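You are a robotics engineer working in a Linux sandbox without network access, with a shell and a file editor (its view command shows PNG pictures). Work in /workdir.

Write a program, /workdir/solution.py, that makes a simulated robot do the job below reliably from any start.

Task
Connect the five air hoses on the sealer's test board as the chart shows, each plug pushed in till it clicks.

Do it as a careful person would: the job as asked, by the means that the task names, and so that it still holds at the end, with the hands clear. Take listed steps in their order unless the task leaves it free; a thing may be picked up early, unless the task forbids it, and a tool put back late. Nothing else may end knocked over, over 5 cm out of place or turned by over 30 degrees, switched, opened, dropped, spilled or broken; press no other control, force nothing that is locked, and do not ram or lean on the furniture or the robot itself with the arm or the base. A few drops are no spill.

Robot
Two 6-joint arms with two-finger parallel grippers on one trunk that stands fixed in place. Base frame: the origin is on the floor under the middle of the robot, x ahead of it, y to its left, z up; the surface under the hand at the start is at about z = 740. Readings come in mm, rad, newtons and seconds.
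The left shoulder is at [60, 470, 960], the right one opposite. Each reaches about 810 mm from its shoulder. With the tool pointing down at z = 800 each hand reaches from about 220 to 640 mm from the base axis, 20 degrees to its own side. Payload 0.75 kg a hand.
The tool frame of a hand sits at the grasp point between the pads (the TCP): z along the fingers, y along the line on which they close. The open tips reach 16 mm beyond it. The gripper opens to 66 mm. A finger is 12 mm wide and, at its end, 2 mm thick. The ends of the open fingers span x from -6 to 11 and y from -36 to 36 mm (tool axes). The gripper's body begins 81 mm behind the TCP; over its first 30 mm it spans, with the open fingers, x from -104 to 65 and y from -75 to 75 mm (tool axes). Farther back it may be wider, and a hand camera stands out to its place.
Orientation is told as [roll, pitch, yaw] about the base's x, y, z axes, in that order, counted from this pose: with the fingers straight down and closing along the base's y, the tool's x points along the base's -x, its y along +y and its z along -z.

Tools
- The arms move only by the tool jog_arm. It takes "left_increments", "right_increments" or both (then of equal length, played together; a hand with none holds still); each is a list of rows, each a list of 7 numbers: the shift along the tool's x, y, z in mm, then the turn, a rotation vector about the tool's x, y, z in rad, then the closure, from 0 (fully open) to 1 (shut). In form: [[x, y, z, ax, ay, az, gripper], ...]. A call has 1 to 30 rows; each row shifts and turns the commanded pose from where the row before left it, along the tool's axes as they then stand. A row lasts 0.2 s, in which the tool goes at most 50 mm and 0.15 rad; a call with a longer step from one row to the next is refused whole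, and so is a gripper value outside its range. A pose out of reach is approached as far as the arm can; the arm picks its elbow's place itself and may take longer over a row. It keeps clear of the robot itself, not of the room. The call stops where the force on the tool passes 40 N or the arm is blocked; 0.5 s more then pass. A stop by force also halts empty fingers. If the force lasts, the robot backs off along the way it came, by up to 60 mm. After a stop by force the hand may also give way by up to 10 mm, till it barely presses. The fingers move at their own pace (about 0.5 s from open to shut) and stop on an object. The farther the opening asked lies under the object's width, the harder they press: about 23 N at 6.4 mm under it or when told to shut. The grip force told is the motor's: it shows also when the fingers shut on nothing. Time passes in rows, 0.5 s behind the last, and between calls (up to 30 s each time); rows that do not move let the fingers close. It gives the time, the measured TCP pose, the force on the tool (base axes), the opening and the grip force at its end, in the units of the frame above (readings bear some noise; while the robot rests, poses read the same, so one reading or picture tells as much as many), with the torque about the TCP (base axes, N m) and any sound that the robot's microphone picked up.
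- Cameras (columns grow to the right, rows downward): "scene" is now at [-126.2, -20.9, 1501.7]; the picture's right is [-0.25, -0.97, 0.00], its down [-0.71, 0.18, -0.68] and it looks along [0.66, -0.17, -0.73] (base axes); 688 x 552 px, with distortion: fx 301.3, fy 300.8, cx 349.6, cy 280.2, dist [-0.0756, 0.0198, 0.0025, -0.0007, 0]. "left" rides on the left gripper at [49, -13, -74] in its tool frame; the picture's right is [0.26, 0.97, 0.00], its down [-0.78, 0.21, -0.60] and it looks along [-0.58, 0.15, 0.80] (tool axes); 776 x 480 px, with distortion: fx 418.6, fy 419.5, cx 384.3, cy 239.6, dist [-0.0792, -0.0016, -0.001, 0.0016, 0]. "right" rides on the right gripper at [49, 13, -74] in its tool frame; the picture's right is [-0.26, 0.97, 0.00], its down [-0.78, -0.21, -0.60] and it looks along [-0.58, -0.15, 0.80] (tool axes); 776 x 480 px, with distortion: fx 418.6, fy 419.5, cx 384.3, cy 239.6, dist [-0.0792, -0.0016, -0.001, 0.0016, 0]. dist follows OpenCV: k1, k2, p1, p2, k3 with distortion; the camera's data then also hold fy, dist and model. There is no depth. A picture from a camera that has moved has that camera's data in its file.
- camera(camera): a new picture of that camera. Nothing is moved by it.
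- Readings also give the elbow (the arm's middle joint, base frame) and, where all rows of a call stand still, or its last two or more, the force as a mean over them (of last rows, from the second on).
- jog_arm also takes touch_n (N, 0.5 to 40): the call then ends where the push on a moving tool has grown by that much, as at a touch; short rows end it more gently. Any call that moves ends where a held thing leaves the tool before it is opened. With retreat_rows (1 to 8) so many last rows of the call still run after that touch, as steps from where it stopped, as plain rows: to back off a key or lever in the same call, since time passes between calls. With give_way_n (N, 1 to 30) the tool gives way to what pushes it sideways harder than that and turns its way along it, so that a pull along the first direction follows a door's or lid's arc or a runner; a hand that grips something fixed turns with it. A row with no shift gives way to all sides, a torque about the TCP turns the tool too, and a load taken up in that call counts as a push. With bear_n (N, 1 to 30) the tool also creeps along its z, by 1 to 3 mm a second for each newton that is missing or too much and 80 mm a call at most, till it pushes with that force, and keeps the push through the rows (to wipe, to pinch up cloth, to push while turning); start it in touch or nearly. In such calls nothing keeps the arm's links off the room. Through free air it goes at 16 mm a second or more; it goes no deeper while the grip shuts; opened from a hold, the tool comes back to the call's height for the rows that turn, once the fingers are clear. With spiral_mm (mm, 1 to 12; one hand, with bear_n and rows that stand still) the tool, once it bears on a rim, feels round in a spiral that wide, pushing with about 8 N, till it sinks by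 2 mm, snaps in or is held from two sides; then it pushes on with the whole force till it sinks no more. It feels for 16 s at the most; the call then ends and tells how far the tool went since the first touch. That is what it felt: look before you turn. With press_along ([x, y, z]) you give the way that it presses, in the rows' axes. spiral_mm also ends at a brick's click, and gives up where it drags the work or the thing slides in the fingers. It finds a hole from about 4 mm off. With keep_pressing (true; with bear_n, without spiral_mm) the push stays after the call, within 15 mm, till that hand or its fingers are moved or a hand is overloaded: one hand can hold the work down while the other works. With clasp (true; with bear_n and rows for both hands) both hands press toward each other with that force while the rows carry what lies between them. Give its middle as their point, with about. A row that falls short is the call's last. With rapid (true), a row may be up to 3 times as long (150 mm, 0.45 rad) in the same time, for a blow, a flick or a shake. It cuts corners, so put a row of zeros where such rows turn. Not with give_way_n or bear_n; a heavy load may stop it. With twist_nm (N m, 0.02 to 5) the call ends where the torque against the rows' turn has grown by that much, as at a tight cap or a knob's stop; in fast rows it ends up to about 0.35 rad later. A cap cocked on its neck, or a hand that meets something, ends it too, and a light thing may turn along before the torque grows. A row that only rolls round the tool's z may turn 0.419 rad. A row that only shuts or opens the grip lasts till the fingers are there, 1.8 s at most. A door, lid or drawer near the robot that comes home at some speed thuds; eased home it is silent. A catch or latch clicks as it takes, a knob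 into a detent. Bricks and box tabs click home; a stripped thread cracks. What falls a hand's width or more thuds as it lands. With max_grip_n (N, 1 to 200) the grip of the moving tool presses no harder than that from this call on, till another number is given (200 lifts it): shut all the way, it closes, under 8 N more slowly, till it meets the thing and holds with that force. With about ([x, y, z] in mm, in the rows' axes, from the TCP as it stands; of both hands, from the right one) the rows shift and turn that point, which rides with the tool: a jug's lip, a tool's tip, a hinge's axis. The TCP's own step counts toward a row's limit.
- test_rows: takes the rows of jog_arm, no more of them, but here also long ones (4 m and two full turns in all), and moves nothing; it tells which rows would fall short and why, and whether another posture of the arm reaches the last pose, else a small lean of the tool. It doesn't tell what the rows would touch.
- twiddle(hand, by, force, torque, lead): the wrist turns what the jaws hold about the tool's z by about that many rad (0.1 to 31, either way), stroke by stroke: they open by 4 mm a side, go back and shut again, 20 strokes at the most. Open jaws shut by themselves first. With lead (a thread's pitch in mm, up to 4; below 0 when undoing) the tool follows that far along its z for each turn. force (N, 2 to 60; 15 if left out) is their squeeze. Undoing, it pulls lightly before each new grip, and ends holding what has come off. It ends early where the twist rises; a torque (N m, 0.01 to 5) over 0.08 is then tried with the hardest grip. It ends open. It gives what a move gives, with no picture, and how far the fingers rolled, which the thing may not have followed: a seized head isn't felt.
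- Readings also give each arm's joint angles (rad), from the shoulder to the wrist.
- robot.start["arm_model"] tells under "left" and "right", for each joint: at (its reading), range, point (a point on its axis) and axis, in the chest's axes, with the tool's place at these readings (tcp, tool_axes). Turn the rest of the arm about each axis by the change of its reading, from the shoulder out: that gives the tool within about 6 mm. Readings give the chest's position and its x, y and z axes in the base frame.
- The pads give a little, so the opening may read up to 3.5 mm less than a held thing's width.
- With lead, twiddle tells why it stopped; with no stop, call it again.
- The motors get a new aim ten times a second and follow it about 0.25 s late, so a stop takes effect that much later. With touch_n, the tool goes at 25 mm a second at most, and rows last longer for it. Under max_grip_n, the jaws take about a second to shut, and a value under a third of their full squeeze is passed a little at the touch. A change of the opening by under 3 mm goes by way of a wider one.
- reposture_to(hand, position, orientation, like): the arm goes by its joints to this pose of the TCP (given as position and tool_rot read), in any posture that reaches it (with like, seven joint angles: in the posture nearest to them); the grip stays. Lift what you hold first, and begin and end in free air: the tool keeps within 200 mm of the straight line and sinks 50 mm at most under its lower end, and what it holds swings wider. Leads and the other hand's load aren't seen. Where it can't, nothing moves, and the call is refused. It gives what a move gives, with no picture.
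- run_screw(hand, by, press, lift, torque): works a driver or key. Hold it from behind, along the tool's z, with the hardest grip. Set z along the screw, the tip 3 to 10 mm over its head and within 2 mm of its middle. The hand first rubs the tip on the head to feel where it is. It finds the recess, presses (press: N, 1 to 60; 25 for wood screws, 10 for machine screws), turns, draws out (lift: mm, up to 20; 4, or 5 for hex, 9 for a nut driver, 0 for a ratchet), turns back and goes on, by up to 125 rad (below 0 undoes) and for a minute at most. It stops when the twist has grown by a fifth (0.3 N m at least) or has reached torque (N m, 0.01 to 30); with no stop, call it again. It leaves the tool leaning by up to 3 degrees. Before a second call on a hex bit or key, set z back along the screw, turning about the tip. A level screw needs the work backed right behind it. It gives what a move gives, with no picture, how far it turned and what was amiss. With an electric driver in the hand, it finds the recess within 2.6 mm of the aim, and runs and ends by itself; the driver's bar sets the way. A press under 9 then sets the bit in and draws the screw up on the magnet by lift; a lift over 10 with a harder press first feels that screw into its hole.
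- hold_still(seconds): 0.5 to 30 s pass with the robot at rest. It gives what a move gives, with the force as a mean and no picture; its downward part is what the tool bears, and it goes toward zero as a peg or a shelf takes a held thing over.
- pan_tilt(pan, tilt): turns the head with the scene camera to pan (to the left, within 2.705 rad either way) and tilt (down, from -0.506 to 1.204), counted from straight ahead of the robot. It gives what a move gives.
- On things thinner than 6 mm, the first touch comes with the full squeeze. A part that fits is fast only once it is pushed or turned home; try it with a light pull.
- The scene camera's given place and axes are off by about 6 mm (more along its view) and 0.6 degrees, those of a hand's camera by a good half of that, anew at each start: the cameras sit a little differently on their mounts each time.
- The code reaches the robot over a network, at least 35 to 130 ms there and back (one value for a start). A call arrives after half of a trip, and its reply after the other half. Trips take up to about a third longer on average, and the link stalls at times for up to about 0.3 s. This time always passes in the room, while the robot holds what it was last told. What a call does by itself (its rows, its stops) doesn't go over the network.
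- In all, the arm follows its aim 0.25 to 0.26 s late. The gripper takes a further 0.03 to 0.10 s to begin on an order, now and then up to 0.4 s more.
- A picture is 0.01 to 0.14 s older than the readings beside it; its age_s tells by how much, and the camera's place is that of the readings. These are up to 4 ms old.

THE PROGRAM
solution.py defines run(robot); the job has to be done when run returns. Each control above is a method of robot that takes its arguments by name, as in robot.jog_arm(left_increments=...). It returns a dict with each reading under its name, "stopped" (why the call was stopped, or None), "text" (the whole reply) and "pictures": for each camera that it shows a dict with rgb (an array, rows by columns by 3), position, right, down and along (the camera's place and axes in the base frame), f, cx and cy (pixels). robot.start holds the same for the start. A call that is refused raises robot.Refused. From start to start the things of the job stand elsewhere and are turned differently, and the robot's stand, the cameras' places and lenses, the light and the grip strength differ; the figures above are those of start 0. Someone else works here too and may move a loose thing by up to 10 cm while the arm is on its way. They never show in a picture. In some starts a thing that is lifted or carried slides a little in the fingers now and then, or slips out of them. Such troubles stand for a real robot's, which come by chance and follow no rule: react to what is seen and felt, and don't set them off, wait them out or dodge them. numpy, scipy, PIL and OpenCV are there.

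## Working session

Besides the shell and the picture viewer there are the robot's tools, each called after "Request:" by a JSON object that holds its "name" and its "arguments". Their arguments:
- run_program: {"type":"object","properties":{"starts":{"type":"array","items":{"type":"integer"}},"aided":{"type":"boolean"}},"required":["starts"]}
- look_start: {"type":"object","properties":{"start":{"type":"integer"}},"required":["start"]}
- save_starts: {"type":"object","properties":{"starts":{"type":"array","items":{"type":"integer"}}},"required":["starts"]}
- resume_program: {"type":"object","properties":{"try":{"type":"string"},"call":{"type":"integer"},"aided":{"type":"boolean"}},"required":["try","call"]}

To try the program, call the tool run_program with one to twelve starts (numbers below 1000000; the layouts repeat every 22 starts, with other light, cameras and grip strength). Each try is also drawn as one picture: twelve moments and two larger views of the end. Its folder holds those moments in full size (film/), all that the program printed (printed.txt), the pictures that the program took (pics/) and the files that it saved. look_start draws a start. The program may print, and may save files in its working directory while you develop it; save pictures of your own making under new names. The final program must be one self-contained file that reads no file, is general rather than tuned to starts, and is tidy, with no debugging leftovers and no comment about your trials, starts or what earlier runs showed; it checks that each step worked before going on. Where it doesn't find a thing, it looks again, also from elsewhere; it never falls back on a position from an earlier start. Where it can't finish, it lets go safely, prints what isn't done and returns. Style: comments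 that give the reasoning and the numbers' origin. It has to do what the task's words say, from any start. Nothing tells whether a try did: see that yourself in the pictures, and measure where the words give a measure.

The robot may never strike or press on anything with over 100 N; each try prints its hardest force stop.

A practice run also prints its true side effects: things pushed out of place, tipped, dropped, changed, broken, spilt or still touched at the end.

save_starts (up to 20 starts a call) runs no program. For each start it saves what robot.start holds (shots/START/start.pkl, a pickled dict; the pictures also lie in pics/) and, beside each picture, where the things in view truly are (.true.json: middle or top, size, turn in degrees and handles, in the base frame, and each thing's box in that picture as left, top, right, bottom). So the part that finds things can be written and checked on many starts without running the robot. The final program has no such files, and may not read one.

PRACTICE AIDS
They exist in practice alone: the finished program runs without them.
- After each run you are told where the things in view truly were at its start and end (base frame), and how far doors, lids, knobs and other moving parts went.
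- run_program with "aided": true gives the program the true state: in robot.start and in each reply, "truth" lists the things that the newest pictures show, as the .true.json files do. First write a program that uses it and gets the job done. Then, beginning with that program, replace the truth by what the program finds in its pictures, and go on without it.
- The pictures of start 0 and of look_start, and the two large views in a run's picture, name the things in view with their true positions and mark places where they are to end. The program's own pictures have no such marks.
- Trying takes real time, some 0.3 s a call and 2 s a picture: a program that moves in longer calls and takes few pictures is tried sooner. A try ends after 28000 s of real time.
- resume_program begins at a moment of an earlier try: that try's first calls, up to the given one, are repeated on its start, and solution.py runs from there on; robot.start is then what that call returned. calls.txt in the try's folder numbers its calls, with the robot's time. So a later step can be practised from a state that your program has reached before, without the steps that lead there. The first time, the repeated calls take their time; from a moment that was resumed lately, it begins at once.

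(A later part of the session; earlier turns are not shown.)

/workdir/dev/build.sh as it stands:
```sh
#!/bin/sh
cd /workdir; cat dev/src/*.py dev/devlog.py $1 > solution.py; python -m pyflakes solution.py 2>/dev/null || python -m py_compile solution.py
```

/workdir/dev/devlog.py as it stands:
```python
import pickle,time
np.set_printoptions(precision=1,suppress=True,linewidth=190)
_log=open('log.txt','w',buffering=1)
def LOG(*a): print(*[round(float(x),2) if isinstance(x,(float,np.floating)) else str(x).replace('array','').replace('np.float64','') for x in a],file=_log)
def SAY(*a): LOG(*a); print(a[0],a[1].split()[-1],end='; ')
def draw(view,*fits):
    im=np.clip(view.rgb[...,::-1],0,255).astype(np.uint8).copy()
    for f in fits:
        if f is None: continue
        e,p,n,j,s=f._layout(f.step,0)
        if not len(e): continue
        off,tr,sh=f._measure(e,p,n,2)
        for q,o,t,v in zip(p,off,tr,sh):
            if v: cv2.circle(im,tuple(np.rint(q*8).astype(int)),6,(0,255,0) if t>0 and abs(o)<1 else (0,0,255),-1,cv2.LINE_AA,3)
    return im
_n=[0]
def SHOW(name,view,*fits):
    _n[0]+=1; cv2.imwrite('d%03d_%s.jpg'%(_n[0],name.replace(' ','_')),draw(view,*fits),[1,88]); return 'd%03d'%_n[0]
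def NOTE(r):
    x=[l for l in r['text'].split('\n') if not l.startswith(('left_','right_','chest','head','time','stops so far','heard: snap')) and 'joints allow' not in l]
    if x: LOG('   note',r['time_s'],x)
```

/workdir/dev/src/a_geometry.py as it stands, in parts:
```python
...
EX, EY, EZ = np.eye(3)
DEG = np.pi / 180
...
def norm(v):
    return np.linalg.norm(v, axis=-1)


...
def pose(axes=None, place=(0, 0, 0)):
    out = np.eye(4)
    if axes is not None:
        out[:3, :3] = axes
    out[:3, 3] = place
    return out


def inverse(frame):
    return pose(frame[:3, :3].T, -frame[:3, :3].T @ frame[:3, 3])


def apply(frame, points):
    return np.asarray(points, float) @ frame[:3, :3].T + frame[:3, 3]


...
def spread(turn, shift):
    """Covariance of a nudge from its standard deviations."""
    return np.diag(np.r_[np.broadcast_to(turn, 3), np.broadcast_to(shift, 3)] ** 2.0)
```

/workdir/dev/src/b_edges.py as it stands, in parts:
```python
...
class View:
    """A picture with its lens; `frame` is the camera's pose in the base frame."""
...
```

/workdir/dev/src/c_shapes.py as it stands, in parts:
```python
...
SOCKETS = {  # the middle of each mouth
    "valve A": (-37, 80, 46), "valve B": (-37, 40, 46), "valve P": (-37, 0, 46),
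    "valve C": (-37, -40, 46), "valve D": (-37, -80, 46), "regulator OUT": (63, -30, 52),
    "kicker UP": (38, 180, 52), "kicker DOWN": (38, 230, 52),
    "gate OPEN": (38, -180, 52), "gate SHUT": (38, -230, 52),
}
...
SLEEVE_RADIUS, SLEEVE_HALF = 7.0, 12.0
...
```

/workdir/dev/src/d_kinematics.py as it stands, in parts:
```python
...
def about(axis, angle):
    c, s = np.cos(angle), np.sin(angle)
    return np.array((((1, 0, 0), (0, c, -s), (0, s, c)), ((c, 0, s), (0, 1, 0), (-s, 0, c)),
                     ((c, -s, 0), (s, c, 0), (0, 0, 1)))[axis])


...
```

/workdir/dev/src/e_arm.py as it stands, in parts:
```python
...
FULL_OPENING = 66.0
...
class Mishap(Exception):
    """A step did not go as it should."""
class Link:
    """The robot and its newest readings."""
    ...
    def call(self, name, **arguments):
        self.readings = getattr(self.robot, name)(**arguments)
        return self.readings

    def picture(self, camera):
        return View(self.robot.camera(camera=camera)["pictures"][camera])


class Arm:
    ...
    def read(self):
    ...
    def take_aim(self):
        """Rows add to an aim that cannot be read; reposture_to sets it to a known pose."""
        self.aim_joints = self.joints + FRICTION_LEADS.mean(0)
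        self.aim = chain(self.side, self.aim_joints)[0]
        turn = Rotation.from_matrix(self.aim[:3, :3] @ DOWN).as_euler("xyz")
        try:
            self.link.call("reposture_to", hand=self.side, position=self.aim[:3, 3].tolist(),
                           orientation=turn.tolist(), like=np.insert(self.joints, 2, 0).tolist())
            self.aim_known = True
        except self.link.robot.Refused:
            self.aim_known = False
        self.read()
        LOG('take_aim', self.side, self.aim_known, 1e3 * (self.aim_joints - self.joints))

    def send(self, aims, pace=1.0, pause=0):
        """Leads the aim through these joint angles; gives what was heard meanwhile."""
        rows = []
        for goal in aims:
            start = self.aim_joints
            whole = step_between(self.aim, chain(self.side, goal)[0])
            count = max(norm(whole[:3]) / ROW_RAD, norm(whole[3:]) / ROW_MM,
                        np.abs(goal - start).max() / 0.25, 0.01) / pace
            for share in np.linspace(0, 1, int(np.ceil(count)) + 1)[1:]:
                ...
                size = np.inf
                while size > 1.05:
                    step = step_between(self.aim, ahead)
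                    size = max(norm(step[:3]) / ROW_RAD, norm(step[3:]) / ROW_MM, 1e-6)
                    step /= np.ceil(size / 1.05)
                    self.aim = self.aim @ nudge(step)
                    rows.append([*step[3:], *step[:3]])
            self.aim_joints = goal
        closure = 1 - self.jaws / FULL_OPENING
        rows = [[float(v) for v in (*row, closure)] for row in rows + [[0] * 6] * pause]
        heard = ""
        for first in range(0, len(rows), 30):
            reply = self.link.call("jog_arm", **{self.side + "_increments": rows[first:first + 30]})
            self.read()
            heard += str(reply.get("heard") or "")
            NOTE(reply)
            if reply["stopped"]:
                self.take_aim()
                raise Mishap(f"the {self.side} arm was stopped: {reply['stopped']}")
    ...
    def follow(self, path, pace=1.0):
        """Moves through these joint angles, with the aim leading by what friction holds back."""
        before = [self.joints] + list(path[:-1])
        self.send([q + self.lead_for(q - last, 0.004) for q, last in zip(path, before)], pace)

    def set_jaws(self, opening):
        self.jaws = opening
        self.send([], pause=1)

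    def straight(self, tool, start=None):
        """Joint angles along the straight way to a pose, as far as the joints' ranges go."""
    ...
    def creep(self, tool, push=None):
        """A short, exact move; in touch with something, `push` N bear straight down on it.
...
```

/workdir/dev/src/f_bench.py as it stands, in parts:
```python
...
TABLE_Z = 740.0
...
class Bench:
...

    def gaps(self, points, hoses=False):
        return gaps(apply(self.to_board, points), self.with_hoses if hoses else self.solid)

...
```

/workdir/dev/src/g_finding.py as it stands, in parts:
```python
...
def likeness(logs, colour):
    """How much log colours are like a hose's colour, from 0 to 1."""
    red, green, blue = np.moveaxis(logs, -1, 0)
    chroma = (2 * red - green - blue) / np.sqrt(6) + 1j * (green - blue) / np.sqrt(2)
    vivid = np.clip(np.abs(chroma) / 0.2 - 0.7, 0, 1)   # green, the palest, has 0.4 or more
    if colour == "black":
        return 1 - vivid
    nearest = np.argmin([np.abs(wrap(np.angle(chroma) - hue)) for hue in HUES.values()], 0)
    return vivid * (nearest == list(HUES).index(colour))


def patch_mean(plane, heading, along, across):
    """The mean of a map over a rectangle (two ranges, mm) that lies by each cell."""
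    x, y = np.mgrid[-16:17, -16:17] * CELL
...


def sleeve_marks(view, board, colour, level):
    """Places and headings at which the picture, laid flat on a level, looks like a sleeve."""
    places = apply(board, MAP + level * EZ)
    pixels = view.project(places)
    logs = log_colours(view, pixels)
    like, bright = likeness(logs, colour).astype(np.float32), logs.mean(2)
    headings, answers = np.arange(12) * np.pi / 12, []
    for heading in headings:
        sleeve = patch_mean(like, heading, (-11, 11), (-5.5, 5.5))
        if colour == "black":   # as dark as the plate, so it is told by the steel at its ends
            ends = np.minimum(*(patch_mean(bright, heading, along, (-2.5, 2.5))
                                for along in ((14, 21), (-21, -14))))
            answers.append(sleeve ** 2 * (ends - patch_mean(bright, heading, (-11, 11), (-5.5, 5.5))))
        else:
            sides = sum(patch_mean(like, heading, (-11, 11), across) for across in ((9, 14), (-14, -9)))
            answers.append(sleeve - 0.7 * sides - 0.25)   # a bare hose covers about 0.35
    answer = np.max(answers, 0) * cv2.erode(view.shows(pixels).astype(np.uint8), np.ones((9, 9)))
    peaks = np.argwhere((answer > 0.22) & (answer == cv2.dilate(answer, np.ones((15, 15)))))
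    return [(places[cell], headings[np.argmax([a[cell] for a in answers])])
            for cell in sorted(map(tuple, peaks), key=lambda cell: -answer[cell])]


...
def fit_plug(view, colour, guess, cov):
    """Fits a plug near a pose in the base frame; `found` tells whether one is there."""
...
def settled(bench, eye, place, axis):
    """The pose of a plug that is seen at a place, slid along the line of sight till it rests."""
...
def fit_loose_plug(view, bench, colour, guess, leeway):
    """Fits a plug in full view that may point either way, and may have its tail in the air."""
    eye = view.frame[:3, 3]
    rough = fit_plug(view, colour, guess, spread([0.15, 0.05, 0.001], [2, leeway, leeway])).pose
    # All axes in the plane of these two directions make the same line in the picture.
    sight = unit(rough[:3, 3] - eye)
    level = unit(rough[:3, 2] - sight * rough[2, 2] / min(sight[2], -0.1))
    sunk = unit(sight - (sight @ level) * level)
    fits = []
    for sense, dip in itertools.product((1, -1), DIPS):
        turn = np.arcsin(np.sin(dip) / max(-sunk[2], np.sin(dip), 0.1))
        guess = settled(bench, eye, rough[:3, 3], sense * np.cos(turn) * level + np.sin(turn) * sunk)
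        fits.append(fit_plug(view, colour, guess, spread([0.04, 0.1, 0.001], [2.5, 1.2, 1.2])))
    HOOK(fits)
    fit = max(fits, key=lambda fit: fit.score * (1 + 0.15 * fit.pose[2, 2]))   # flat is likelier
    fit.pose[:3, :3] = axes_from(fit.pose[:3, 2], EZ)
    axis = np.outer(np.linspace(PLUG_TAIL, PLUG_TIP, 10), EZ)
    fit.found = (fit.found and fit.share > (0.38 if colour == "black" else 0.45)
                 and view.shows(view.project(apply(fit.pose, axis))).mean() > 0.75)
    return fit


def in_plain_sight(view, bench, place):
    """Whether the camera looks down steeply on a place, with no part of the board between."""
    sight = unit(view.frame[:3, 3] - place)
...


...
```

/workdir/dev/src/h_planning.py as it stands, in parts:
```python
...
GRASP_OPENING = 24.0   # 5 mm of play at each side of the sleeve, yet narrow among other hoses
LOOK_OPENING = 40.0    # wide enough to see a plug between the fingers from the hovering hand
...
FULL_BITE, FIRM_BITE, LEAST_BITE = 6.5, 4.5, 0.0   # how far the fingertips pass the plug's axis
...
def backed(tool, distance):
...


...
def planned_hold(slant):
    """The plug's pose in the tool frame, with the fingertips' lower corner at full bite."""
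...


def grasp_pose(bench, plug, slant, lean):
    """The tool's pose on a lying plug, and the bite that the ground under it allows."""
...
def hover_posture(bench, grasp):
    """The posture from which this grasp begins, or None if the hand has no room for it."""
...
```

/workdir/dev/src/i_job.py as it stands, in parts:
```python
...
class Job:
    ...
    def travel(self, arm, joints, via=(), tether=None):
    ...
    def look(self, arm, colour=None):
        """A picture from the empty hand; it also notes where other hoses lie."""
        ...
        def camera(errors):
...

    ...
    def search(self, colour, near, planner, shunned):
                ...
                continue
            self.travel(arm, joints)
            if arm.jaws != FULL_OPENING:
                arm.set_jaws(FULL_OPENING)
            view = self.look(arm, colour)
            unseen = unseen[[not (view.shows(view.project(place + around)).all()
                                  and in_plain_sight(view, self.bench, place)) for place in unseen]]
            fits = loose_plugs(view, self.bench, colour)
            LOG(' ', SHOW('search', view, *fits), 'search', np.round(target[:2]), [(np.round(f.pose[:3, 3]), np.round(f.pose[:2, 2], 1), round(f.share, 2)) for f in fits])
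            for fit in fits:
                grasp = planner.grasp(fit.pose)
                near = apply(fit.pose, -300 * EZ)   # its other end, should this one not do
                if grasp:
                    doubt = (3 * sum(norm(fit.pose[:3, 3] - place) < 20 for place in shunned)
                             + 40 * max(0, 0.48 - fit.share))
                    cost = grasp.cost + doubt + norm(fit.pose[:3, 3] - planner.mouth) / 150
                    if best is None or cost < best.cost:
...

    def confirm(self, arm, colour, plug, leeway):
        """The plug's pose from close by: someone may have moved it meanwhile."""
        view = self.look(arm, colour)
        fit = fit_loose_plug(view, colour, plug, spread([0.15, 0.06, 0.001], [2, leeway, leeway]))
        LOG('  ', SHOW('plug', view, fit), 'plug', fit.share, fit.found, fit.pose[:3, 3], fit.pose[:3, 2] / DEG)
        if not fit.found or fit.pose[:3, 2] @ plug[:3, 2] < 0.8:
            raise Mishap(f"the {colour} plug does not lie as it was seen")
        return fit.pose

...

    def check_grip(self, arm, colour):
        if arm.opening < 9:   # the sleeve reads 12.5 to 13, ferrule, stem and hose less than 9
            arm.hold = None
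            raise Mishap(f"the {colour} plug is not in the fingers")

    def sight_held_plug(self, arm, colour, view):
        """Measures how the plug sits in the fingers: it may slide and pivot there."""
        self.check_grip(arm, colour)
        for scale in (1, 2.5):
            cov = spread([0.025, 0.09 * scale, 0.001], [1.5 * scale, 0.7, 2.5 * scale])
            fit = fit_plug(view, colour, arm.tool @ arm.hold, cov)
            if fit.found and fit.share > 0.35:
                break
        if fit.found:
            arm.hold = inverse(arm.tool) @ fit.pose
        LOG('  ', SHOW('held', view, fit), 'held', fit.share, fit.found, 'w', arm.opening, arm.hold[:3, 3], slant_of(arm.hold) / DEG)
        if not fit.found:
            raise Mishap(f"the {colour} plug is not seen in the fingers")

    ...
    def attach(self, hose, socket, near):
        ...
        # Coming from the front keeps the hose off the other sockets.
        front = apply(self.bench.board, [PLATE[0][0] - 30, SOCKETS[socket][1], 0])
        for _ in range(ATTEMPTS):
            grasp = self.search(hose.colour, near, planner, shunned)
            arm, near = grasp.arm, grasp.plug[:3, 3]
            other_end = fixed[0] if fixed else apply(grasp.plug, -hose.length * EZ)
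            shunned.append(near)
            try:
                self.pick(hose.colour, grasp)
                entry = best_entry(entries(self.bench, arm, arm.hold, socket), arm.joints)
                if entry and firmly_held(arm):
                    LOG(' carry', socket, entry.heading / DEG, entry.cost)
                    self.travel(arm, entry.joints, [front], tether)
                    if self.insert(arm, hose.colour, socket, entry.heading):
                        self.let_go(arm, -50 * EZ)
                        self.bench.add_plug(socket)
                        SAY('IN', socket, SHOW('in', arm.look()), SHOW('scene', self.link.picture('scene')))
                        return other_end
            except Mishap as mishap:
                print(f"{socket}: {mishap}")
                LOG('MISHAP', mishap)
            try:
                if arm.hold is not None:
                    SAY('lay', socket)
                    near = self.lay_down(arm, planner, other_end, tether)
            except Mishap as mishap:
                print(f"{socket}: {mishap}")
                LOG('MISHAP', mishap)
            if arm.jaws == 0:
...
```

View /workdir/tmp/a.png

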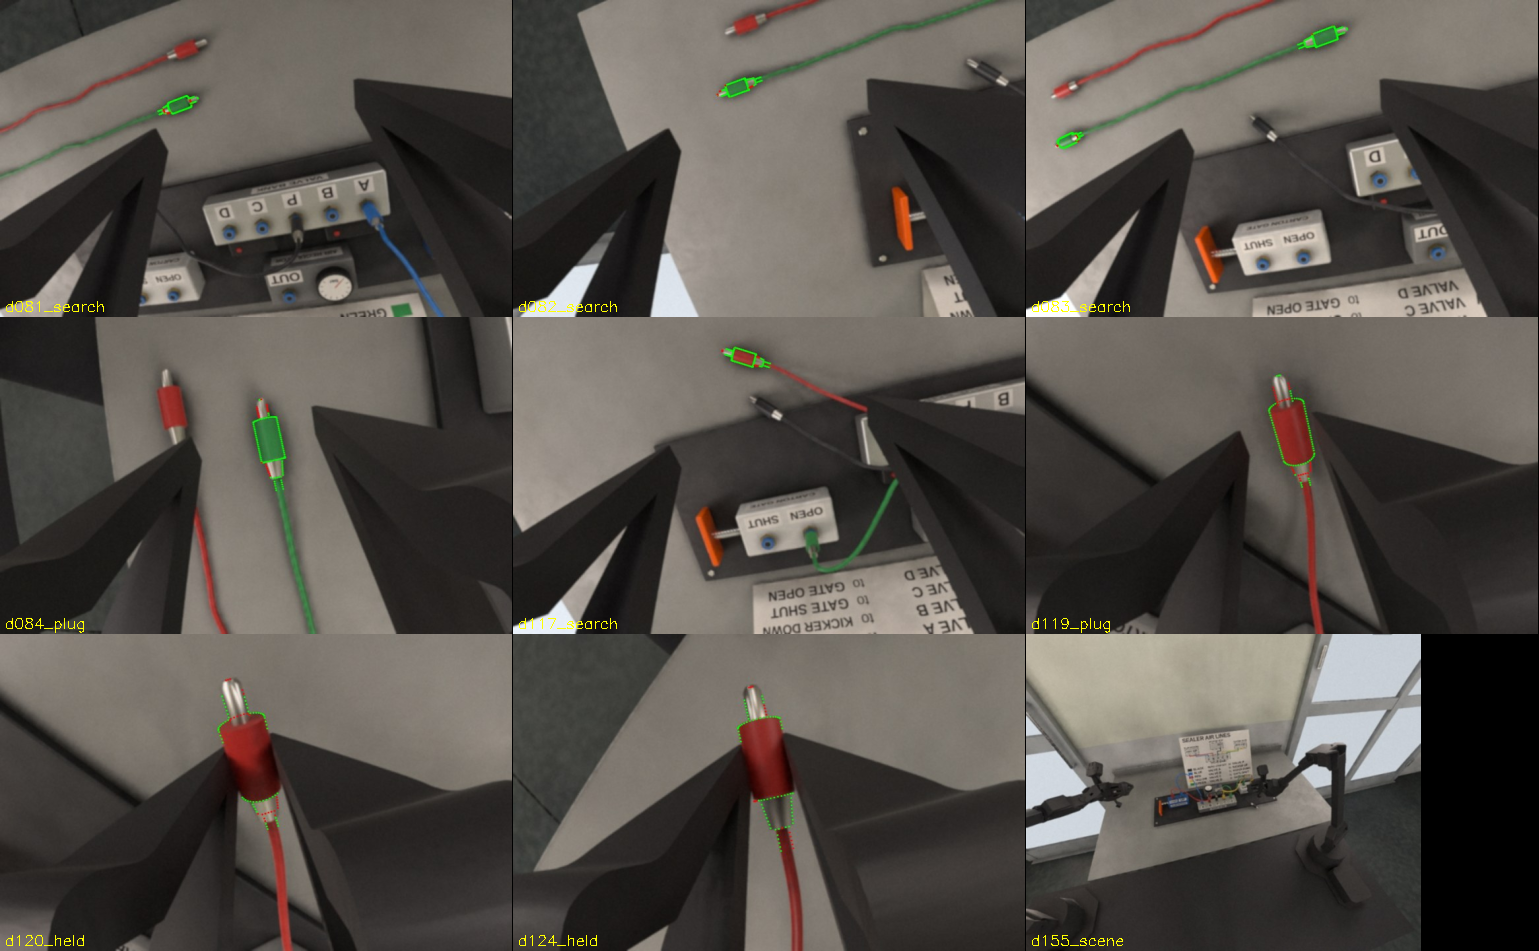

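```bash
cd /workdir && python - <<'EOF'
p='dev/src/g_finding.py'; s=open(p).read()
a=s.index('        if colour == "black":   # as dark'); b=s.index('        else:\n            sides')
s=s[:a]+'''        if colour == "black":
            answers.append(sleeve ** 2 * black_contrast(bright, heading))
'''+s[b:]
s=s.replace('def sleeve_marks(','''def black_contrast(bright, heading):
    """A black sleeve stands out from the table; on the black plate only its steel ends do."""
    def patch(along, across):
        return patch_mean(bright, heading, along, across)

    ends, sides = ((13, 20), (-20, -13)), ((8, 13), (-13, -8))
    sleeve, steel = patch((-11, 11), (-5.5, 5.5)), [patch(end, (-2.5, 2.5)) for end in ends]
    cues = [np.minimum(*steel) - sleeve, np.minimum(*(patch((-11, 11), side) for side in sides)) - sleeve]
    cues += [0.8 * (glint - np.max([sleeve + 0.05] + [patch(end, side) for side in sides], 0))
             for glint, end in zip(steel, ends)]
    return np.max(cues, 0)


def sleeve_marks(''')
a=s.index('    fits = []\n    for place, heading in sleeve_marks')
s=s[:a]+'''    guesses = [settled(bench, view.frame[:3, 3], place, about(2, heading)[:, 0])
               for place, heading in sleeve_marks(view, bench.board, colour, SLEEVE_RADIUS)[:40]]
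    guesses = [guess for guess in guesses if in_plain_sight(view, bench, guess[:3, 3])]
    low = [guess for guess in guesses if guess[2, 3] < TABLE_Z + 20]
    high = [guess for guess in guesses if guess[2, 3] >= TABLE_Z + 20]   # mostly labels and fittings
    fits = [fit_loose_plug(view, bench, colour, guess, 2.5) for guess in low[:5] + high[:2]]
    return [fit for fit in fits if fit.found and not bench.holds(fit.pose[:3, 3])]
'''
s=s.replace('(0.38 if colour == "black" else 0.45)','(0.33 if colour == "black" else 0.4)')
open(p,'w').write(s)

p='dev/src/f_bench.py'; s=open(p).read()
s=s.replace('''    def gaps(self, points, hoses=False):''','''    def holds(self, place):
        """Whether a plug at this place is one of the seated ones."""
        return any(norm(apply(self.to_board, place) - SOCKETS[socket] - SLEEVE_HALF * EZ) < 18
                   for socket in self.seated)

    def gaps(self, points, hoses=False):''')
open(p,'w').write(s)

p='dev/src/e_arm.py'; s=open(p).read()
s=s.replace('''        self.readings = getattr(self.robot, name)(**arguments)
        return self.readings
''','''        try:
            self.readings = getattr(self.robot, name)(**arguments)
        except self.robot.Refused as refusal:
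            raise Mishap(f"{name} was refused: {refusal}") from refusal
        return self.readings
''')
s=s.replace('except self.link.robot.Refused:','except Mishap:')
s=s.replace('def send(self, aims, pace=1.0, pause=0):','def send(self, aims, pace=1.0, openings=()):')
s=s.replace('''        closure = 1 - self.jaws / FULL_OPENING
        rows = [[float(v) for v in (*row, closure)] for row in rows + [[0] * 6] * pause]
''','''        rows = [(*row, self.jaws) for row in rows] + [(0,) * 6 + (width,) for width in openings]
        rows = [[float(v) for v in (*row[:6], 1 - row[6] / FULL_OPENING)] for row in rows]
''')
s=s.replace('''    def set_jaws(self, opening):
        self.jaws = opening
        self.send([], pause=1)''','''    def set_jaws(self, *openings):
        self.jaws = openings[-1]
        self.send([], openings=openings)''')
open(p,'w').write(s)

p='dev/src/i_job.py'; s=open(p).read()
a=s.index('    def confirm('); b=s.index('    def check_grip')
s=s[:a]+'''    def hover(self, colour, grasp, planner):
        """Goes over the plug and looks again: someone may have moved it.  Gives the grasp."""
        for last in (False, False, True):
            arm, joints = grasp.arm, hover_posture(self.bench, grasp)
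            LOG(' pick', arm.side, colour, grasp.plug[:3, 3], grasp.plug[:3, 2], 'slant', grasp.slant / DEG, 'lean', grasp.lean / DEG, 'bite', grasp.bite, 'cost', grasp.cost)
            arm.jaws = LOOK_OPENING
            self.travel(arm, joints)
            view = self.look(arm, colour)
            fit = fit_loose_plug(view, self.bench, colour, grasp.plug, 6)
            LOG('  ', SHOW('plug ' + colour, view, fit), 'plug', fit.share, fit.found, fit.pose[:3, 3], fit.pose[:3, 2] / DEG)
            if not fit.found:
                raise Mishap(f"the {colour} plug does not lie where it was seen")
            turned = fit.pose[:3, 2] @ grasp.plug[:3, 2] < np.cos((30 if last else 14) * DEG)
            grasp = grasp._replace(plug=fit.pose)
            if not turned and hover_posture(self.bench, grasp) is not None:
                return grasp
            grasp = planner.grasp(fit.pose)
            if grasp is None:
                break
        raise Mishap(f"no grasp suits the {colour} plug")

    def pick(self, colour, grasp):
        arm = grasp.arm
        tool = grasp_pose(self.bench, grasp.plug, grasp.slant, grasp.lean)[0]
        arm.jaws = GRASP_OPENING
        arm.follow(arm.straight(backed(tool, 28)), 0.5)
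        view = arm.look()
        fit = fit_plug(view, colour, grasp.plug, spread([0.1, 0.08, 0.001], [2, 2.5, 2.5]))
        LOG('  ', SHOW('close ' + colour, view, fit), 'close', fit.share, fit.found, fit.pose[:3, 3], fit.pose[:3, 2] / DEG)
        if not fit.found:
            raise Mishap(f"the {colour} plug is no longer under the hand")
        tool, bite = grasp_pose(self.bench, fit.pose, grasp.slant, grasp.lean)
        for distance in (19, 9):
            arm.creep(backed(tool, distance))
        # A leaning hand stands on one finger; a light push lets it sink as the jaws shut.
        arm.creep(backed(tool, bite - FULL_BITE + 0.3), push=0)
        LOG('   down', (inverse(arm.tool) @ fit.pose)[:3, 3], planned_hold(grasp.slant)[:3, 3], self.link.readings[arm.side + '_force'])
        arm.set_jaws(16, 12, 0)   # by stages, so that the plug is nudged to the middle first
        LOG('   shut', arm.opening, self.link.readings[arm.side + '_finger_force'], self.link.readings[arm.side + '_force'])
        arm.hold = planned_hold(grasp.slant)
        self.check_grip(arm, colour)
        arm.follow(arm.straight(backed(tool, 35)), 0.3)
        self.sight_held_plug(arm, colour, arm.look())

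'''+s[b:]
s=s.replace("SHOW('search', view","SHOW('search ' + colour, view").replace("np.round(f.pose[:2, 2], 1)","np.round(f.pose[:3, 2], 1)").replace("SHOW('held', view","SHOW('held ' + colour, view")
s=s.replace('''                self.pick(hose.colour, grasp)
''','''                grasp = self.hover(hose.colour, grasp, planner)
                arm = grasp.arm
                self.pick(hose.colour, grasp)
''')
s=s.replace("SHOW('in', arm.look()), SHOW('scene', self.link.picture('scene')))","SHOW('in', arm.look()))")
s=s.replace('''                print(f"{socket}: {mishap}")
''','''                SAY('M', socket)
''')
open(p,'w').write(s)

p='dev/devlog.py'; s=open(p).read()
a=s.index('_n=[0]'); b=s.index('def NOTE')
s=s[:a]+'''_n=[0]; _job=[]; _rec=open('views.pkl','wb')
def _picture(self,camera):
    r=self.robot.camera(camera=camera); v=View(r['pictures'][camera]); _n[0]+=1; v.n=_n[0]; v.truth=r.get('truth'); return v
Link.picture=_picture
_prep=Job.prepare
def _prepare(self): _job.append(self); _prep(self)
Job.prepare=_prepare
def HOOK(x): pass
def SHOW(name,view,*fits):
    b=_job[0].bench; a=_job[0].arm
    pickle.dump(dict(n=view.n,name=name,frame=view.frame,mask=cv2.imencode('.png',view.open)[1],truth=view.truth,board=b and b.board,seated=b and set(b.seated),
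        tool=a and a.tool,hold=a and a.hold,joints=a and a.joints,side=a and a.side,arms=[(x.errors,x.told_mount) for x in _job[0].arms],fits=[(view.frame@f.frame,f.share) for f in fits if f]),_rec); _rec.flush()
    cv2.imwrite('d%03d_%s.jpg'%(view.n,name.replace(' ','_')),draw(view,*fits),[1,88]); return 'd%03d'%view.n
'''+s[b:]
s+='''_fin=Job.finish; _t0=time.time()
def _finish(self): _fin(self); print('sim %d real %d cpu %d pics %d'%(self.link.readings['time_s'],time.time()-_t0,time.process_time(),_n[0]))
Job.finish=_finish
'''
open(p,'w').write(s)
EOF
dev/build.sh
```

```text
(no output)
```

Request:
{"name": "run_program", "arguments": {"starts": [1,3,5,8,10,15], "aided": true}}

```text
start 1: the program ran to its end; ended at 1341 s after 722 calls; force stops 0; side effects: none; picture: runs/013_start1/film.png
truly, at the start (base frame, mm): black air hose middle [340.0, -129.0, 744.0]; black hose plug middle [333.0, 19.0, 747.0], turned 118.0 degrees; black hose plug middle [347.0, -277.0, 747.0], turned 103.0 degrees; blue air hose middle [308.0, 158.0, 743.0]; blue hose plug middle [323.0, 336.0, 747.0], turned 95.0 degrees; blue hose plug middle [292.0, -19.0, 747.0], turned 118.0 degrees; red air hose middle [306.0, -397.0, 743.0]; red hose plug middle [303.0, -219.0, 747.0], turned 109.0 degrees; red hose plug middle [310.0, -575.0, 747.0], turned 111.0 degrees; yellow air hose middle [253.0, 160.0, 743.0]; yellow hose plug middle [275.0, 337.0, 747.0], turned 107.0 degrees; yellow hose plug middle [230.0, -16.0, 747.0], turned 94.0 degrees; green air hose middle [235.0, -295.0, 743.0]; green hose plug middle [257.0, -119.0, 747.0], turned 97.0 degrees; air line chart middle [740.0, -137.0, 873.0], turned -94.0 degrees
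truly, at the end (base frame, mm): black air hose middle [428.0, -3.0, 803.0]; black hose plug middle [342.0, 77.0, 747.0], turned 45.0 degrees; black hose plug middle [445.0, -80.0, 797.0], turned -176.0 degrees; blue air hose middle [501.0, 54.0, 889.0]; blue hose plug middle [521.0, 100.0, 803.0], turned 50.0 degrees; blue hose plug middle [445.0, 0.0, 798.0], turned -179.0 degrees; red air hose middle [466.0, 40.0, 838.0]; red hose plug middle [445.0, -40.0, 797.0], turned 1.0 degrees; red hose plug middle [520.0, 150.0, 803.0], turned 122.0 degrees; yellow air hose middle [469.0, -202.0, 845.0]; yellow hose plug middle [520.0, -310.0, 803.0], turned 51.0 degrees; yellow hose plug middle [445.0, -120.0, 797.0], turned 159.0 degrees; green air hose middle [510.0, -214.0, 882.0]; green hose plug middle [445.0, -160.0, 797.0], turned 17.0 degrees; green hose plug middle [521.0, -260.0, 804.0], turned 113.0 degrees
IN P; lay OUT; lay OUT; M OUT; lay OUT; M OUT; M OUT; black hose: too many attempts
IN A; IN UP; IN D; IN OPEN; IN B; lay DOWN; lay DOWN; lay DOWN; IN DOWN; lay C; IN C; lay SHUT; IN SHUT; M OUT; M OUT; M OUT; lay OUT; lay OUT; lay OUT; black hose: too many attempts
sim 1340 real 2221 cpu 257 pics 185
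Not done: black hose to regulator OUT

start 3: the program ran to its end; ended at 2080 s after 1162 calls; force stops 0; side effects: none; picture: runs/013_start3/film.png
truly, at the start (base frame, mm): black air hose middle [340.0, 88.0, 744.0]; black hose plug middle [356.0, 235.0, 747.0], turned 109.0 degrees; black hose plug middle [324.0, -59.0, 747.0], turned 94.0 degrees; blue air hose middle [284.0, 217.0, 743.0]; blue hose plug middle [293.0, 395.0, 747.0], turned 97.0 degrees; blue hose plug middle [276.0, 39.0, 747.0], turned 120.0 degrees; red air hose middle [304.0, -298.0, 743.0]; red hose plug middle [233.0, -135.0, 747.0], turned 164.0 degrees; red hose plug middle [365.0, -465.0, 747.0], turned 142.0 degrees; yellow air hose middle [230.0, 213.0, 743.0]; yellow hose plug middle [228.0, 391.0, 747.0], turned 114.0 degrees; yellow hose plug middle [231.0, 35.0, 747.0], turned 102.0 degrees; green air hose middle [257.0, -215.0, 743.0]; green hose plug middle [249.0, -37.0, 747.0], turned 109.0 degrees; green hose plug middle [265.0, -393.0, 747.0], turned 109.0 degrees; air line chart middle [711.0, 122.0, 873.0], turned -89.0 degrees
truly, at the end (base frame, mm): black air hose middle [404.0, 79.0, 816.0]; black hose plug middle [370.0, 144.0, 750.0], turned -34.0 degrees; black hose plug middle [446.0, 20.0, 797.0], turned 180.0 degrees; blue air hose middle [524.0, 145.0, 866.0]; blue hose plug middle [520.0, 200.0, 804.0], turned 54.0 degrees; blue hose plug middle [445.0, 100.0, 797.0], turned 178.0 degrees; red air hose middle [476.0, 116.0, 841.0]; red hose plug middle [519.0, 249.0, 804.0], turned 101.0 degrees; red hose plug middle [446.0, 59.0, 798.0], turned 80.0 degrees; yellow air hose middle [476.0, -84.0, 844.0]; yellow hose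 plug middle [520.0, -209.0, 803.0], turned 37.0 degrees; yellow hose plug middle [445.0, -18.0, 797.0], turned 180.0 degrees; green air hose middle [535.0, -100.0, 849.0]; green hose plug middle [445.0, -60.0, 797.0], turned 9.0 degrees; green hose plug middle [520.0, -160.0, 803.0], turned 128.0 degrees
IN P; M OUT; lay OUT; M OUT; lay OUT; M OUT; M OUT; black hose: too many attempts
IN A; IN UP; IN D; IN OPEN; IN B; M DOWN; M DOWN; M DOWN; M DOWN; M DOWN; red hose: no red plug found that can be grasped
lay C; IN C; lay SHUT; lay SHUT; IN SHUT; M OUT; M OUT; M OUT; lay OUT; lay OUT; M OUT; black hose: too many attempts
lay DOWN; IN DOWN; sim 2079 real 3609 cpu 343 pics 294
Not done: black hose to regulator OUT

start 5: the program ran to its end; ended at 1420 s after 786 calls; force stops 0; side effects: none; picture: runs/013_start5/film.png
truly, at the start (base frame, mm): black air hose middle [380.0, -47.0, 745.0]; black hose plug middle [352.0, 98.0, 752.0], turned 18.0 degrees; black hose plug middle [398.0, -194.0, 747.0], turned 140.0 degrees; blue air hose middle [402.0, 200.0, 743.0]; blue hose plug middle [442.0, 372.0, 747.0], turned -11.0 degrees; blue hose plug middle [314.0, 53.0, 748.0], turned 125.0 degrees; red air hose middle [372.0, -225.0, 743.0]; red hose plug middle [346.0, -49.0, 747.0], turned 116.0 degrees; red hose plug middle [399.0, -401.0, 747.0], turned 118.0 degrees; yellow air hose middle [287.0, 87.0, 743.0]; yellow hose plug middle [304.0, 264.0, 747.0], turned 109.0 degrees; yellow hose plug middle [270.0, -90.0, 747.0], turned 96.0 degrees; green air hose middle [347.0, -303.0, 743.0]; green hose plug middle [311.0, -129.0, 747.0], turned 116.0 degrees; green hose plug middle [383.0, -477.0, 747.0], turned 118.0 degrees
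truly, at the end (base frame, mm): black air hose middle [470.0, -144.0, 799.0]; black hose plug middle [495.0, -81.0, 798.0], turned 0.0 degrees; black hose plug middle [424.0, -190.0, 750.0], turned 50.0 degrees; blue air hose middle [552.0, 51.0, 889.0]; blue hose plug middle [571.0, 100.0, 803.0], turned 87.0 degrees; blue hose plug middle [495.0, 0.0, 797.0], turned 164.0 degrees; red air hose middle [518.0, 38.0, 837.0]; red hose plug middle [495.0, -40.0, 798.0], turned 1.0 degrees; red hose plug middle [570.0, 150.0, 804.0], turned 144.0 degrees; yellow air hose middle [554.0, -193.0, 839.0]; yellow hose plug middle [570.0, -309.0, 803.0], turned 1.0 degrees; yellow hose plug middle [495.0, -120.0, 797.0], turned 179.0 degrees; green air hose middle [587.0, -195.0, 826.0]; green hose plug middle [494.0, -160.0, 798.0], turned 9.0 degrees; green hose plug middle [570.0, -260.0, 803.0], turned 88.0 degrees
IN P; M OUT; M OUT; M OUT; M OUT; M OUT; M OUT; black hose: too many attempts
IN A; IN UP; IN D; IN OPEN; IN B; lay DOWN; lay DOWN; IN DOWN; IN C; lay SHUT; lay SHUT; lay SHUT; lay SHUT; IN SHUT; M OUT; lay OUT; M OUT; M OUT; lay OUT; M OUT; M OUT; black hose: too many attempts
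sim 1419 real 2794 cpu 240 pics 197
Not done: black hose to regulator OUT

start 8: the program ran to its end; ended at 1580 s after 719 calls; force stops 0; side effects: none; picture: runs/013_start8/film.png
truly, at the start (base frame, mm): black air hose middle [483.0, -72.0, 749.0]; black hose plug middle [562.0, 51.0, 755.0], turned 142.0 degrees; black hose plug middle [431.0, -210.0, 747.0], turned -17.0 degrees; blue air hose middle [414.0, 70.0, 743.0]; blue hose plug middle [429.0, 247.0, 747.0], turned 102.0 degrees; blue hose plug middle [401.0, -107.0, 747.0], turned 119.0 degrees; red air hose middle [315.0, -352.0, 743.0]; red hose plug middle [314.0, -174.0, 747.0], turned 108.0 degrees; red hose plug middle [317.0, -530.0, 747.0], turned 110.0 degrees; yellow air hose middle [352.0, 146.0, 743.0]; yellow hose plug middle [358.0, 324.0, 747.0], turned 112.0 degrees; yellow hose plug middle [347.0, -32.0, 747.0], turned 100.0 degrees; green air hose middle [405.0, -355.0, 743.0]; green hose plug middle [367.0, -181.0, 747.0], turned 117.0 degrees; green hose plug middle [444.0, -529.0, 747.0], turned 119.0 degrees
truly, at the end (base frame, mm): black air hose middle [588.0, -82.0, 799.0]; black hose plug middle [572.0, 38.0, 755.0], turned -161.0 degrees; black hose plug middle [546.0, -130.0, 797.0], turned 120.0 degrees; blue air hose middle [603.0, 3.0, 888.0]; blue hose plug middle [621.0, 50.0, 803.0], turned 42.0 degrees; blue hose plug middle [545.0, -50.0, 797.0], turned 177.0 degrees; red air hose middle [565.0, -9.0, 836.0]; red hose plug middle [545.0, -90.0, 797.0], turned 2.0 degrees; red hose plug middle [620.0, 100.0, 803.0], turned 110.0 degrees; yellow air hose middle [565.0, -250.0, 846.0]; yellow hose plug middle [619.0, -360.0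, 803.0], turned 26.0 degrees; yellow hose plug middle [545.0, -170.0, 797.0], turned -177.0 degrees; green air hose middle [595.0, -266.0, 892.0]; green hose plug middle [545.0, -210.0, 798.0], turned 3.0 degrees; green hose plug middle [620.0, -310.0, 803.0], turned 115.0 degrees
lay P; IN P; M OUT; M OUT; M OUT; M OUT; M OUT; M OUT; black hose: too many attempts
IN A; IN UP; IN D; IN OPEN; IN B; lay DOWN; lay DOWN; IN DOWN; IN C; lay SHUT; IN SHUT; M OUT; M OUT; M OUT; M OUT; M OUT; M OUT; black hose: too many attempts
sim 1580 real 2405 cpu 373 pics 209
Not done: black hose to regulator OUT

start 10: the program ran to its end; ended at 865 s after 592 calls; force stops 0; side effects: none; picture: runs/013_start10/film.png
truly, at the start (base frame, mm): black air hose middle [344.0, -85.0, 744.0]; black hose plug middle [348.0, 63.0, 747.0], turned 113.0 degrees; black hose plug middle [339.0, -233.0, 747.0], turned 98.0 degrees; blue air hose middle [299.0, 263.0, 745.0]; blue hose plug middle [292.0, 441.0, 747.0], turned 3.0 degrees; blue hose plug middle [295.0, 85.0, 747.0], turned 178.0 degrees; red air hose middle [233.0, -279.0, 743.0]; red hose plug middle [219.0, -102.0, 747.0], turned 113.0 degrees; red hose plug middle [249.0, -456.0, 747.0], turned 115.0 degrees; yellow air hose middle [290.0, 244.0, 743.0]; yellow hose plug middle [339.0, 415.0, 747.0], turned 117.0 degrees; yellow hose plug middle [239.0, 74.0, 747.0], turned 99.0 degrees; green air hose middle [305.0, -227.0, 743.0]; green hose plug middle [284.0, -50.0, 747.0], turned 111.0 degrees; green hose plug middle [326.0, -403.0, 747.0], turned 114.0 degrees
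truly, at the end (base frame, mm): black air hose middle [501.0, -46.0, 879.0]; black hose plug middle [445.0, -30.0, 797.0], turned -3.0 degrees; black hose plug middle [545.0, -60.0, 803.0], turned -150.0 degrees; blue air hose middle [498.0, 108.0, 889.0]; blue hose plug middle [520.0, 150.0, 803.0], turned 124.0 degrees; blue hose plug middle [445.0, 50.0, 797.0], turned 148.0 degrees; red air hose middle [470.0, 88.0, 838.0]; red hose plug middle [445.0, 10.0, 797.0], turned 0.0 degrees; red hose plug middle [520.0, 200.0, 804.0], turned 160.0 degrees; yellow air hose middle [465.0, -152.0, 844.0]; yellow hose plug middle [520.0, -260.0, 803.0], turned 43.0 degrees; yellow hose plug middle [445.0, -70.0, 797.0], turned 162.0 degrees; green air hose middle [502.0, -167.0, 889.0]; green hose plug middle [446.0, -110.0, 798.0], turned -4.0 degrees; green hose plug middle [521.0, -210.0, 803.0], turned 125.0 degrees
IN P; IN OUT; IN A; IN UP; IN D; IN OPEN; lay B; IN B; lay DOWN; lay DOWN; lay DOWN; IN DOWN; IN C; lay SHUT; lay SHUT; IN SHUT; sim 864 real 1466 cpu 92 pics 128
All five hoses are connected.

start 15: the program ran to its end; ended at 879 s after 570 calls; force stops 0; side effects: none; picture: runs/013_start15/film.png
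truly, at the start (base frame, mm): black air hose middle [315.0, 109.0, 744.0]; black hose plug middle [311.0, 257.0, 747.0], turned 117.0 degrees; black hose plug middle [319.0, -39.0, 747.0], turned 101.0 degrees; blue air hose middle [279.0, 266.0, 743.0]; blue hose plug middle [274.0, 444.0, 747.0], turned 101.0 degrees; blue hose plug middle [284.0, 88.0, 747.0], turned 125.0 degrees; red air hose middle [242.0, -180.0, 743.0]; red hose plug middle [257.0, -3.0, 747.0], turned 103.0 degrees; red hose plug middle [227.0, -358.0, 747.0], turned 105.0 degrees; yellow hose plug middle [220.0, 351.0, 747.0], turned 113.0 degrees; green air hose middle [308.0, -152.0, 743.0]; green hose plug middle [292.0, 26.0, 747.0], turned 109.0 degrees; green hose plug middle [323.0, -329.0, 747.0], turned 112.0 degrees
truly, at the end (base frame, mm): black air hose middle [523.0, 52.0, 843.0]; black hose plug middle [545.0, 40.0, 803.0], turned 41.0 degrees; black hose plug middle [445.0, 70.0, 797.0], turned -177.0 degrees; blue air hose middle [494.0, 209.0, 891.0]; blue hose plug middle [521.0, 250.0, 803.0], turned 73.0 degrees; blue hose plug middle [445.0, 150.0, 797.0], turned 178.0 degrees; red air hose middle [470.0, 188.0, 841.0]; red hose plug middle [445.0, 110.0, 797.0], turned -2.0 degrees; red hose plug middle [520.0, 300.0, 803.0], turned 164.0 degrees; yellow air hose middle [469.0, -49.0, 837.0]; yellow hose plug middle [520.0, -160.0, 803.0], turned 35.0 degrees; yellow hose plug middle [445.0, 30.0, 798.0], turned 178.0 degrees; green air hose middle [500.0, -65.0, 890.0]; green hose plug middle [446.0, -10.0, 797.0], turned 0.0 degrees; green hose plug middle [520.0, -110.0, 803.0], turned 128.0 degrees
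IN P; IN OUT; IN A; IN UP; IN D; IN OPEN; lay B; IN B; lay DOWN; IN DOWN; M C; lay C; IN C; lay SHUT; M SHUT; lay SHUT; IN SHUT; sim 878 real 1466 cpu 90 pics 122
All five hoses are connected.
```

```bash
cd /workdir; cat > dev/sec.sh <<'EOF'
#!/bin/sh
# sec.sh run pattern [n]: the n-th section of a log
awk -v p="$2" -v n="${3:-1}" '/^==/{on=($0~p)&&(++k==n)} on' /workdir/runs/$1/log.txt | grep -v "travel\|take_aim\|    over\|  shut \|  down " | sed 's/[][(),]//g;s/  */ /g' | cut -c1-170
EOF
chmod +x dev/sec.sh; dev/sec.sh 013_start1 OUT; dev/sec.sh 013_start5 OUT | grep -v "search [-0-9. ]\{5,12\}$"
```

```text
== black regulator OUT 140.0
 d027 search 345. -12. 502. -90. 756. -0.1 -1. 0. 0.34
 d028 search 533. 213. 329. 47. 747. -1. 0.2 -0. 0.54
 pick left black 329.3 47.1 746.8 -1. 0.2 -0. slant 65.0 lean 0.0 bite 6.5 cost 8.14
 d029 plug 0.62 True 330.1 49.7 748.7 -55.5 6.5 -12.8
 d030 close 0.6 True 329.3 49.8 747.7 -56.4 6.6 -7.9
 d031 held 0.64 True w 12.7 6.8 -0.1 9.1 65.96
lay regulator OUT
 lay 338.8 72.3 750.9 -0. 1. 0.
 d032 search 345. 63. 331. 82. 746. -0.8 0.6 -0. 0.5
 pick left black 331.1 81.6 745.7 -0.8 0.6 -0. slant 65.0 lean 0.0 bite 6.5 cost 8.25
 d033 plug 0.62 True 332.1 81.1 746.6 -47.6 31.7 2.5
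 pick left black 332.1 81.1 746.6 -0.8 0.6 0. slant 90.0 lean 0.0 bite 6.5 cost 6.52
 d034 plug 0.58 True 332.4 81.1 747.2 -47.6 31.5 -4.7
 d035 close 0.55 True 332. 81.2 747.9 -47.5 31.4 -6.1
 d036 held 0.51 True w 12.4 4. -0.1 8.3 86.15
lay regulator OUT
 lay 338.8 72.3 749. 0. 1. -0.
 d037 search 345. 63. 332. 89. 745. -0.8 0.6 0. 0.44
 d038 search 569. -87. 
 d039 search 569. -200. 455. -97. 824. 0.6 -0.8 0.2 0.47
 d040 search 308. 176. 333. 88. 746. -0.7 0.7 -0.1 0.65
 pick right black 454.8 -96.7 824.3 0.6 -0.8 0.2 slant 57.0 lean 10.0 bite 5.24 cost 4.37
 d041 plug 0.15 False 476.4 -107.8 784.8 -47.9 31.3 3.3
M regulator OUT
MISHAP the black plug does not lie where it was seen
 d042 search 494. -87. 333. 87. 751. -0.7 0.6 -0.3 0.61 392. -54. 750. -0.1 1. -0.3 0.38 512. -80. 796. 0. -1. 0. 0.37
 d043 search 495. 213. 177. 122. 747. -0.2 1. -0. 0.34
 d044 search 232. -161. 569. -9. 755. -0. -1. 0. 0.33 464. -59. 783. 0.3 -1. -0. 0.33 501. -62. 801. 0.7 0.1 -0.7 0.39
 d045 search 269. -87. 560. -291. 764. 0.6 -0.3 -0.7 0.42 499. -54. 802. 0.5 -0.6 -0.6 0.34
 pick right black 333.4 86.5 751.3 -0.7 0.6 -0.3 slant 57.0 lean -10.0 bite 6.5 cost 8.23
 d046 plug 0.68 True 332.5 87.8 746.4 -44.4 36. -3.4
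 pick left black 332.5 87.8 746.4 -0.8 0.6 -0.1 slant 65.0 lean 0.0 bite 6.5 cost 6.31
 d047 plug 0.62 True 333.3 89. 746.6 -44.4 36.2 1.4
 pick left black 333.3 89. 746.6 -0.8 0.6 0. slant 90.0 lean 0.0 bite 6.5 cost 6.51
 d048 plug 0.58 True 333.6 88.9 747.3 -44.2 36. -5.5
 d049 close 0.58 True 333. 89.3 748.4 -43.7 36.2 -8.2
 d050 held 0.57 True w 12.7 4.8 -0.1 8.9 88.73
lay regulator OUT
 lay 338.8 72.3 749. 0. 1. -0.
 d051 search 345. 63. 336. 91. 747. -0.8 0.6 0.2 0.48
 d052 search 569. -87. 
 d053 search 569. -200. 460. -102. 827. -0.4 0.5 -0.8 0.49
 d054 search 569. -275. 452. -100. 816. 0.4 -0.9 -0.3 0.42
 pick right black 459.6 -102.3 827.3 -0.4 0.5 -0.8 slant 57.0 lean 0.0 bite 6.5 cost 5.86
 d055 plug 0.25 False 462.9 -157.6 787.5 14.5 -37.6 -40.7
M regulator OUT
MISHAP the black plug does not lie where it was seen
 d056 search 494. -87. 522. -380. 750. -0.9 -0.3 -0.3 0.43
 d057 search 569. -200. 523. -358. 769. 0.8 -0.3 -0.5 0.34
 d058 search 269. -274. 499. -356. 768. 0.5 -0.4 -0.7 0.38
 d059 search 344. -199. 
 d060 search 307. -162. 507. -58. 794. 0.2 0.9 -0.3 0.38
 d061 search 494. -350. 523. -349. 774. 0.9 -0. -0.3 0.35 522. -83. 802. 0.5 0.5 -0.7 0.36
 d062 search 232. -236. 514. -406. 767. 0.6 -0.4 -0.7 0.35 473. -107. 777. 0.9 0.1 -0.4 0.38
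 d063 search 194. -161. 205. -450. 758. -0. -0.9 -0.5 0.5 453. -65. 794. 0.7 -0.1 -0.7 0.42 458. -107. 796. -0.8 -0. -0.6 0.34
 pick right black 204.7 -449.6 758. -0. -0.9 -0.5 slant 57.0 lean -28.0 bite 6.5 cost 8.29
M regulator OUT
MISHAP no clear way for the arm
MISHAP too many attempts
== black regulator OUT 138.9
 d029 search 369. -113. 407. -238. 761. 0.1 -0.7 -0.8 0.51
 pick right black 407.3 -238.3 761. 0.1 -0.7 -0.8 slant 57.0 lean 0.0 bite 6.5 cost 3.61
 d030 plug 0.18 False 412.9 -252.2 757.5 5.9 43.6 -36.7
M regulator OUT
MISHAP the black plug does not lie where it was seen
 d031 search 407. -225. 581. -349. 769. 0.5 0.1 -0.8 0.34 558. -350. 767. 0.3 -0.8 -0.5 0.37
 d032 search 444. -113. 586. -351. 768. 0.7 -0.4 -0.5 0.36
 d033 search 332. -300. 415. -245. 752. -0.8 -0.5 -0.3 0.62 620. -302. 769. 0.7 0. -0.7 0.36
 d034 search 444. -413. 418. -250. 760. 0.1 0.7 -0.7 0.37
 pick right black 414.7 -244.6 752. -0.8 -0.5 -0.3 slant 57.0 lean 0.0 bite 6.5 cost 6.87
 d037 plug 0.57 True 414.3 -244.6 751. 48.8 26.8 13.6
 pick right black 414.3 -244.6 751. 0.9 0.5 0.2 slant 65.0 lean -10.0 bite 6.5 cost 7.5
 d038 plug 0.57 True 414.2 -244.6 750.1 -48.6 -27.3 -13.3
 pick right black 414.2 -244.6 750.1 -0.8 -0.5 -0.2 slant 57.0 lean 0.0 bite 6.5 cost 2.28
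 d039 plug 0.57 True 414.4 -244.6 750.8 48.8 26.6 13.8
M regulator OUT
MISHAP no grasp suits the black plug
 d041 search 369. -225. 550. -345. 778. 0.3 -0.8 -0.5 0.33
 d042 search 444. -113. 584. -350. 767. 0.6 -0.5 -0.6 0.34
 d043 search 332. -113. 621. -287. 766. 0.7 0. -0.7 0.42 562. -51. 802. 0.5 -0.4 -0.7 0.33
 d044 search 406. 75. 412. -236. 758. -0.4 -0.7 -0.6 0.49
 pick right black 550.5 -344.5 777.8 0.3 -0.8 -0.5 slant 57.0 lean 0.0 bite 6.5 cost 9.7
 d045 plug 0.29 False 559. -350.6 764.4 1.6 -48.5 -30.5
M regulator OUT
MISHAP the black plug does not lie where it was seen
 d046 search 557. -338. 635. -97. 767. 0.2 0.8 -0.6 0.42
 d048 search 632. -412. 420. -250. 759. -0.8 -0.1 -0.6 0.48
 d049 search 631. -75. 416. -243. 752. -0.8 -0.5 -0.3 0.61
 pick right black 420. -249.8 759.3 -0.8 -0.1 -0.6 slant 57.0 lean 0.0 bite 6.5 cost 9.8
 d052 plug 0.55 True 415.1 -244.2 750.2 -45.5 -26.5 -22.6
 pick right black 415.1 -244.2 750.2 -0.8 -0.5 -0.4 slant 57.0 lean 0.0 bite 6.5 cost 2.24
 d053 plug 0.57 True 415.1 -244.3 749. 49.2 26.8 12.2
 pick right black 415.1 -244.3 749. 0.9 0.5 0.2 slant 65.0 lean -10.0 bite 6.4 cost 7.5
 d054 plug 0.55 True 414.3 -245. 749.3 -49. -27.3 -11.6
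M regulator OUT
MISHAP no grasp suits the black plug
 d056 search 369. -225. 598. -359. 748. 0.7 0.2 -0.7 0.33 550. -343. 779. 0.4 -0.8 -0.5 0.33
 d057 search 444. -113. 615. -385. 774. 0.4 -0.6 -0.7 0.36 585. -345. 774. 0.9 -0.2 -0.3 0.35
 d058 search 257. -150. 524. -88. 785. -0.1 -1. 0.2 0.39
 d059 search 556. 225. 239. 141. 747. -0.2 1. -0. 0.38
 pick right black 615. -384.8 773.6 0.4 -0.6 -0.7 slant 57.0 lean 20.0 bite 6.5 cost 10.78
 d060 plug 0.19 False 611.9 -359. 764.6 -0.1 45. -35.4
M regulator OUT
MISHAP the black plug does not lie where it was seen
 d061 search 632. -375. 411. -245. 747. -0.7 -0.8 0.1 0.42 587. -76. 804. -0. 0.7 -0.7 0.44
 d063 search 557. -413. 635. -97. 766. 0.3 0.6 -0.8 0.38 506. -89. 804. -0. 0.9 -0.5 0.39
 pick right black 506. -89.2 803.6 -0. 0.9 -0.5 slant 57.0 lean 0.0 bite 6.5 cost 6.72
 d065 plug 0.29 False 505.8 -89.1 795. -7.8 39.2 -41.1
M regulator OUT
MISHAP the black plug does not lie where it was seen
MISHAP too many attempts
```

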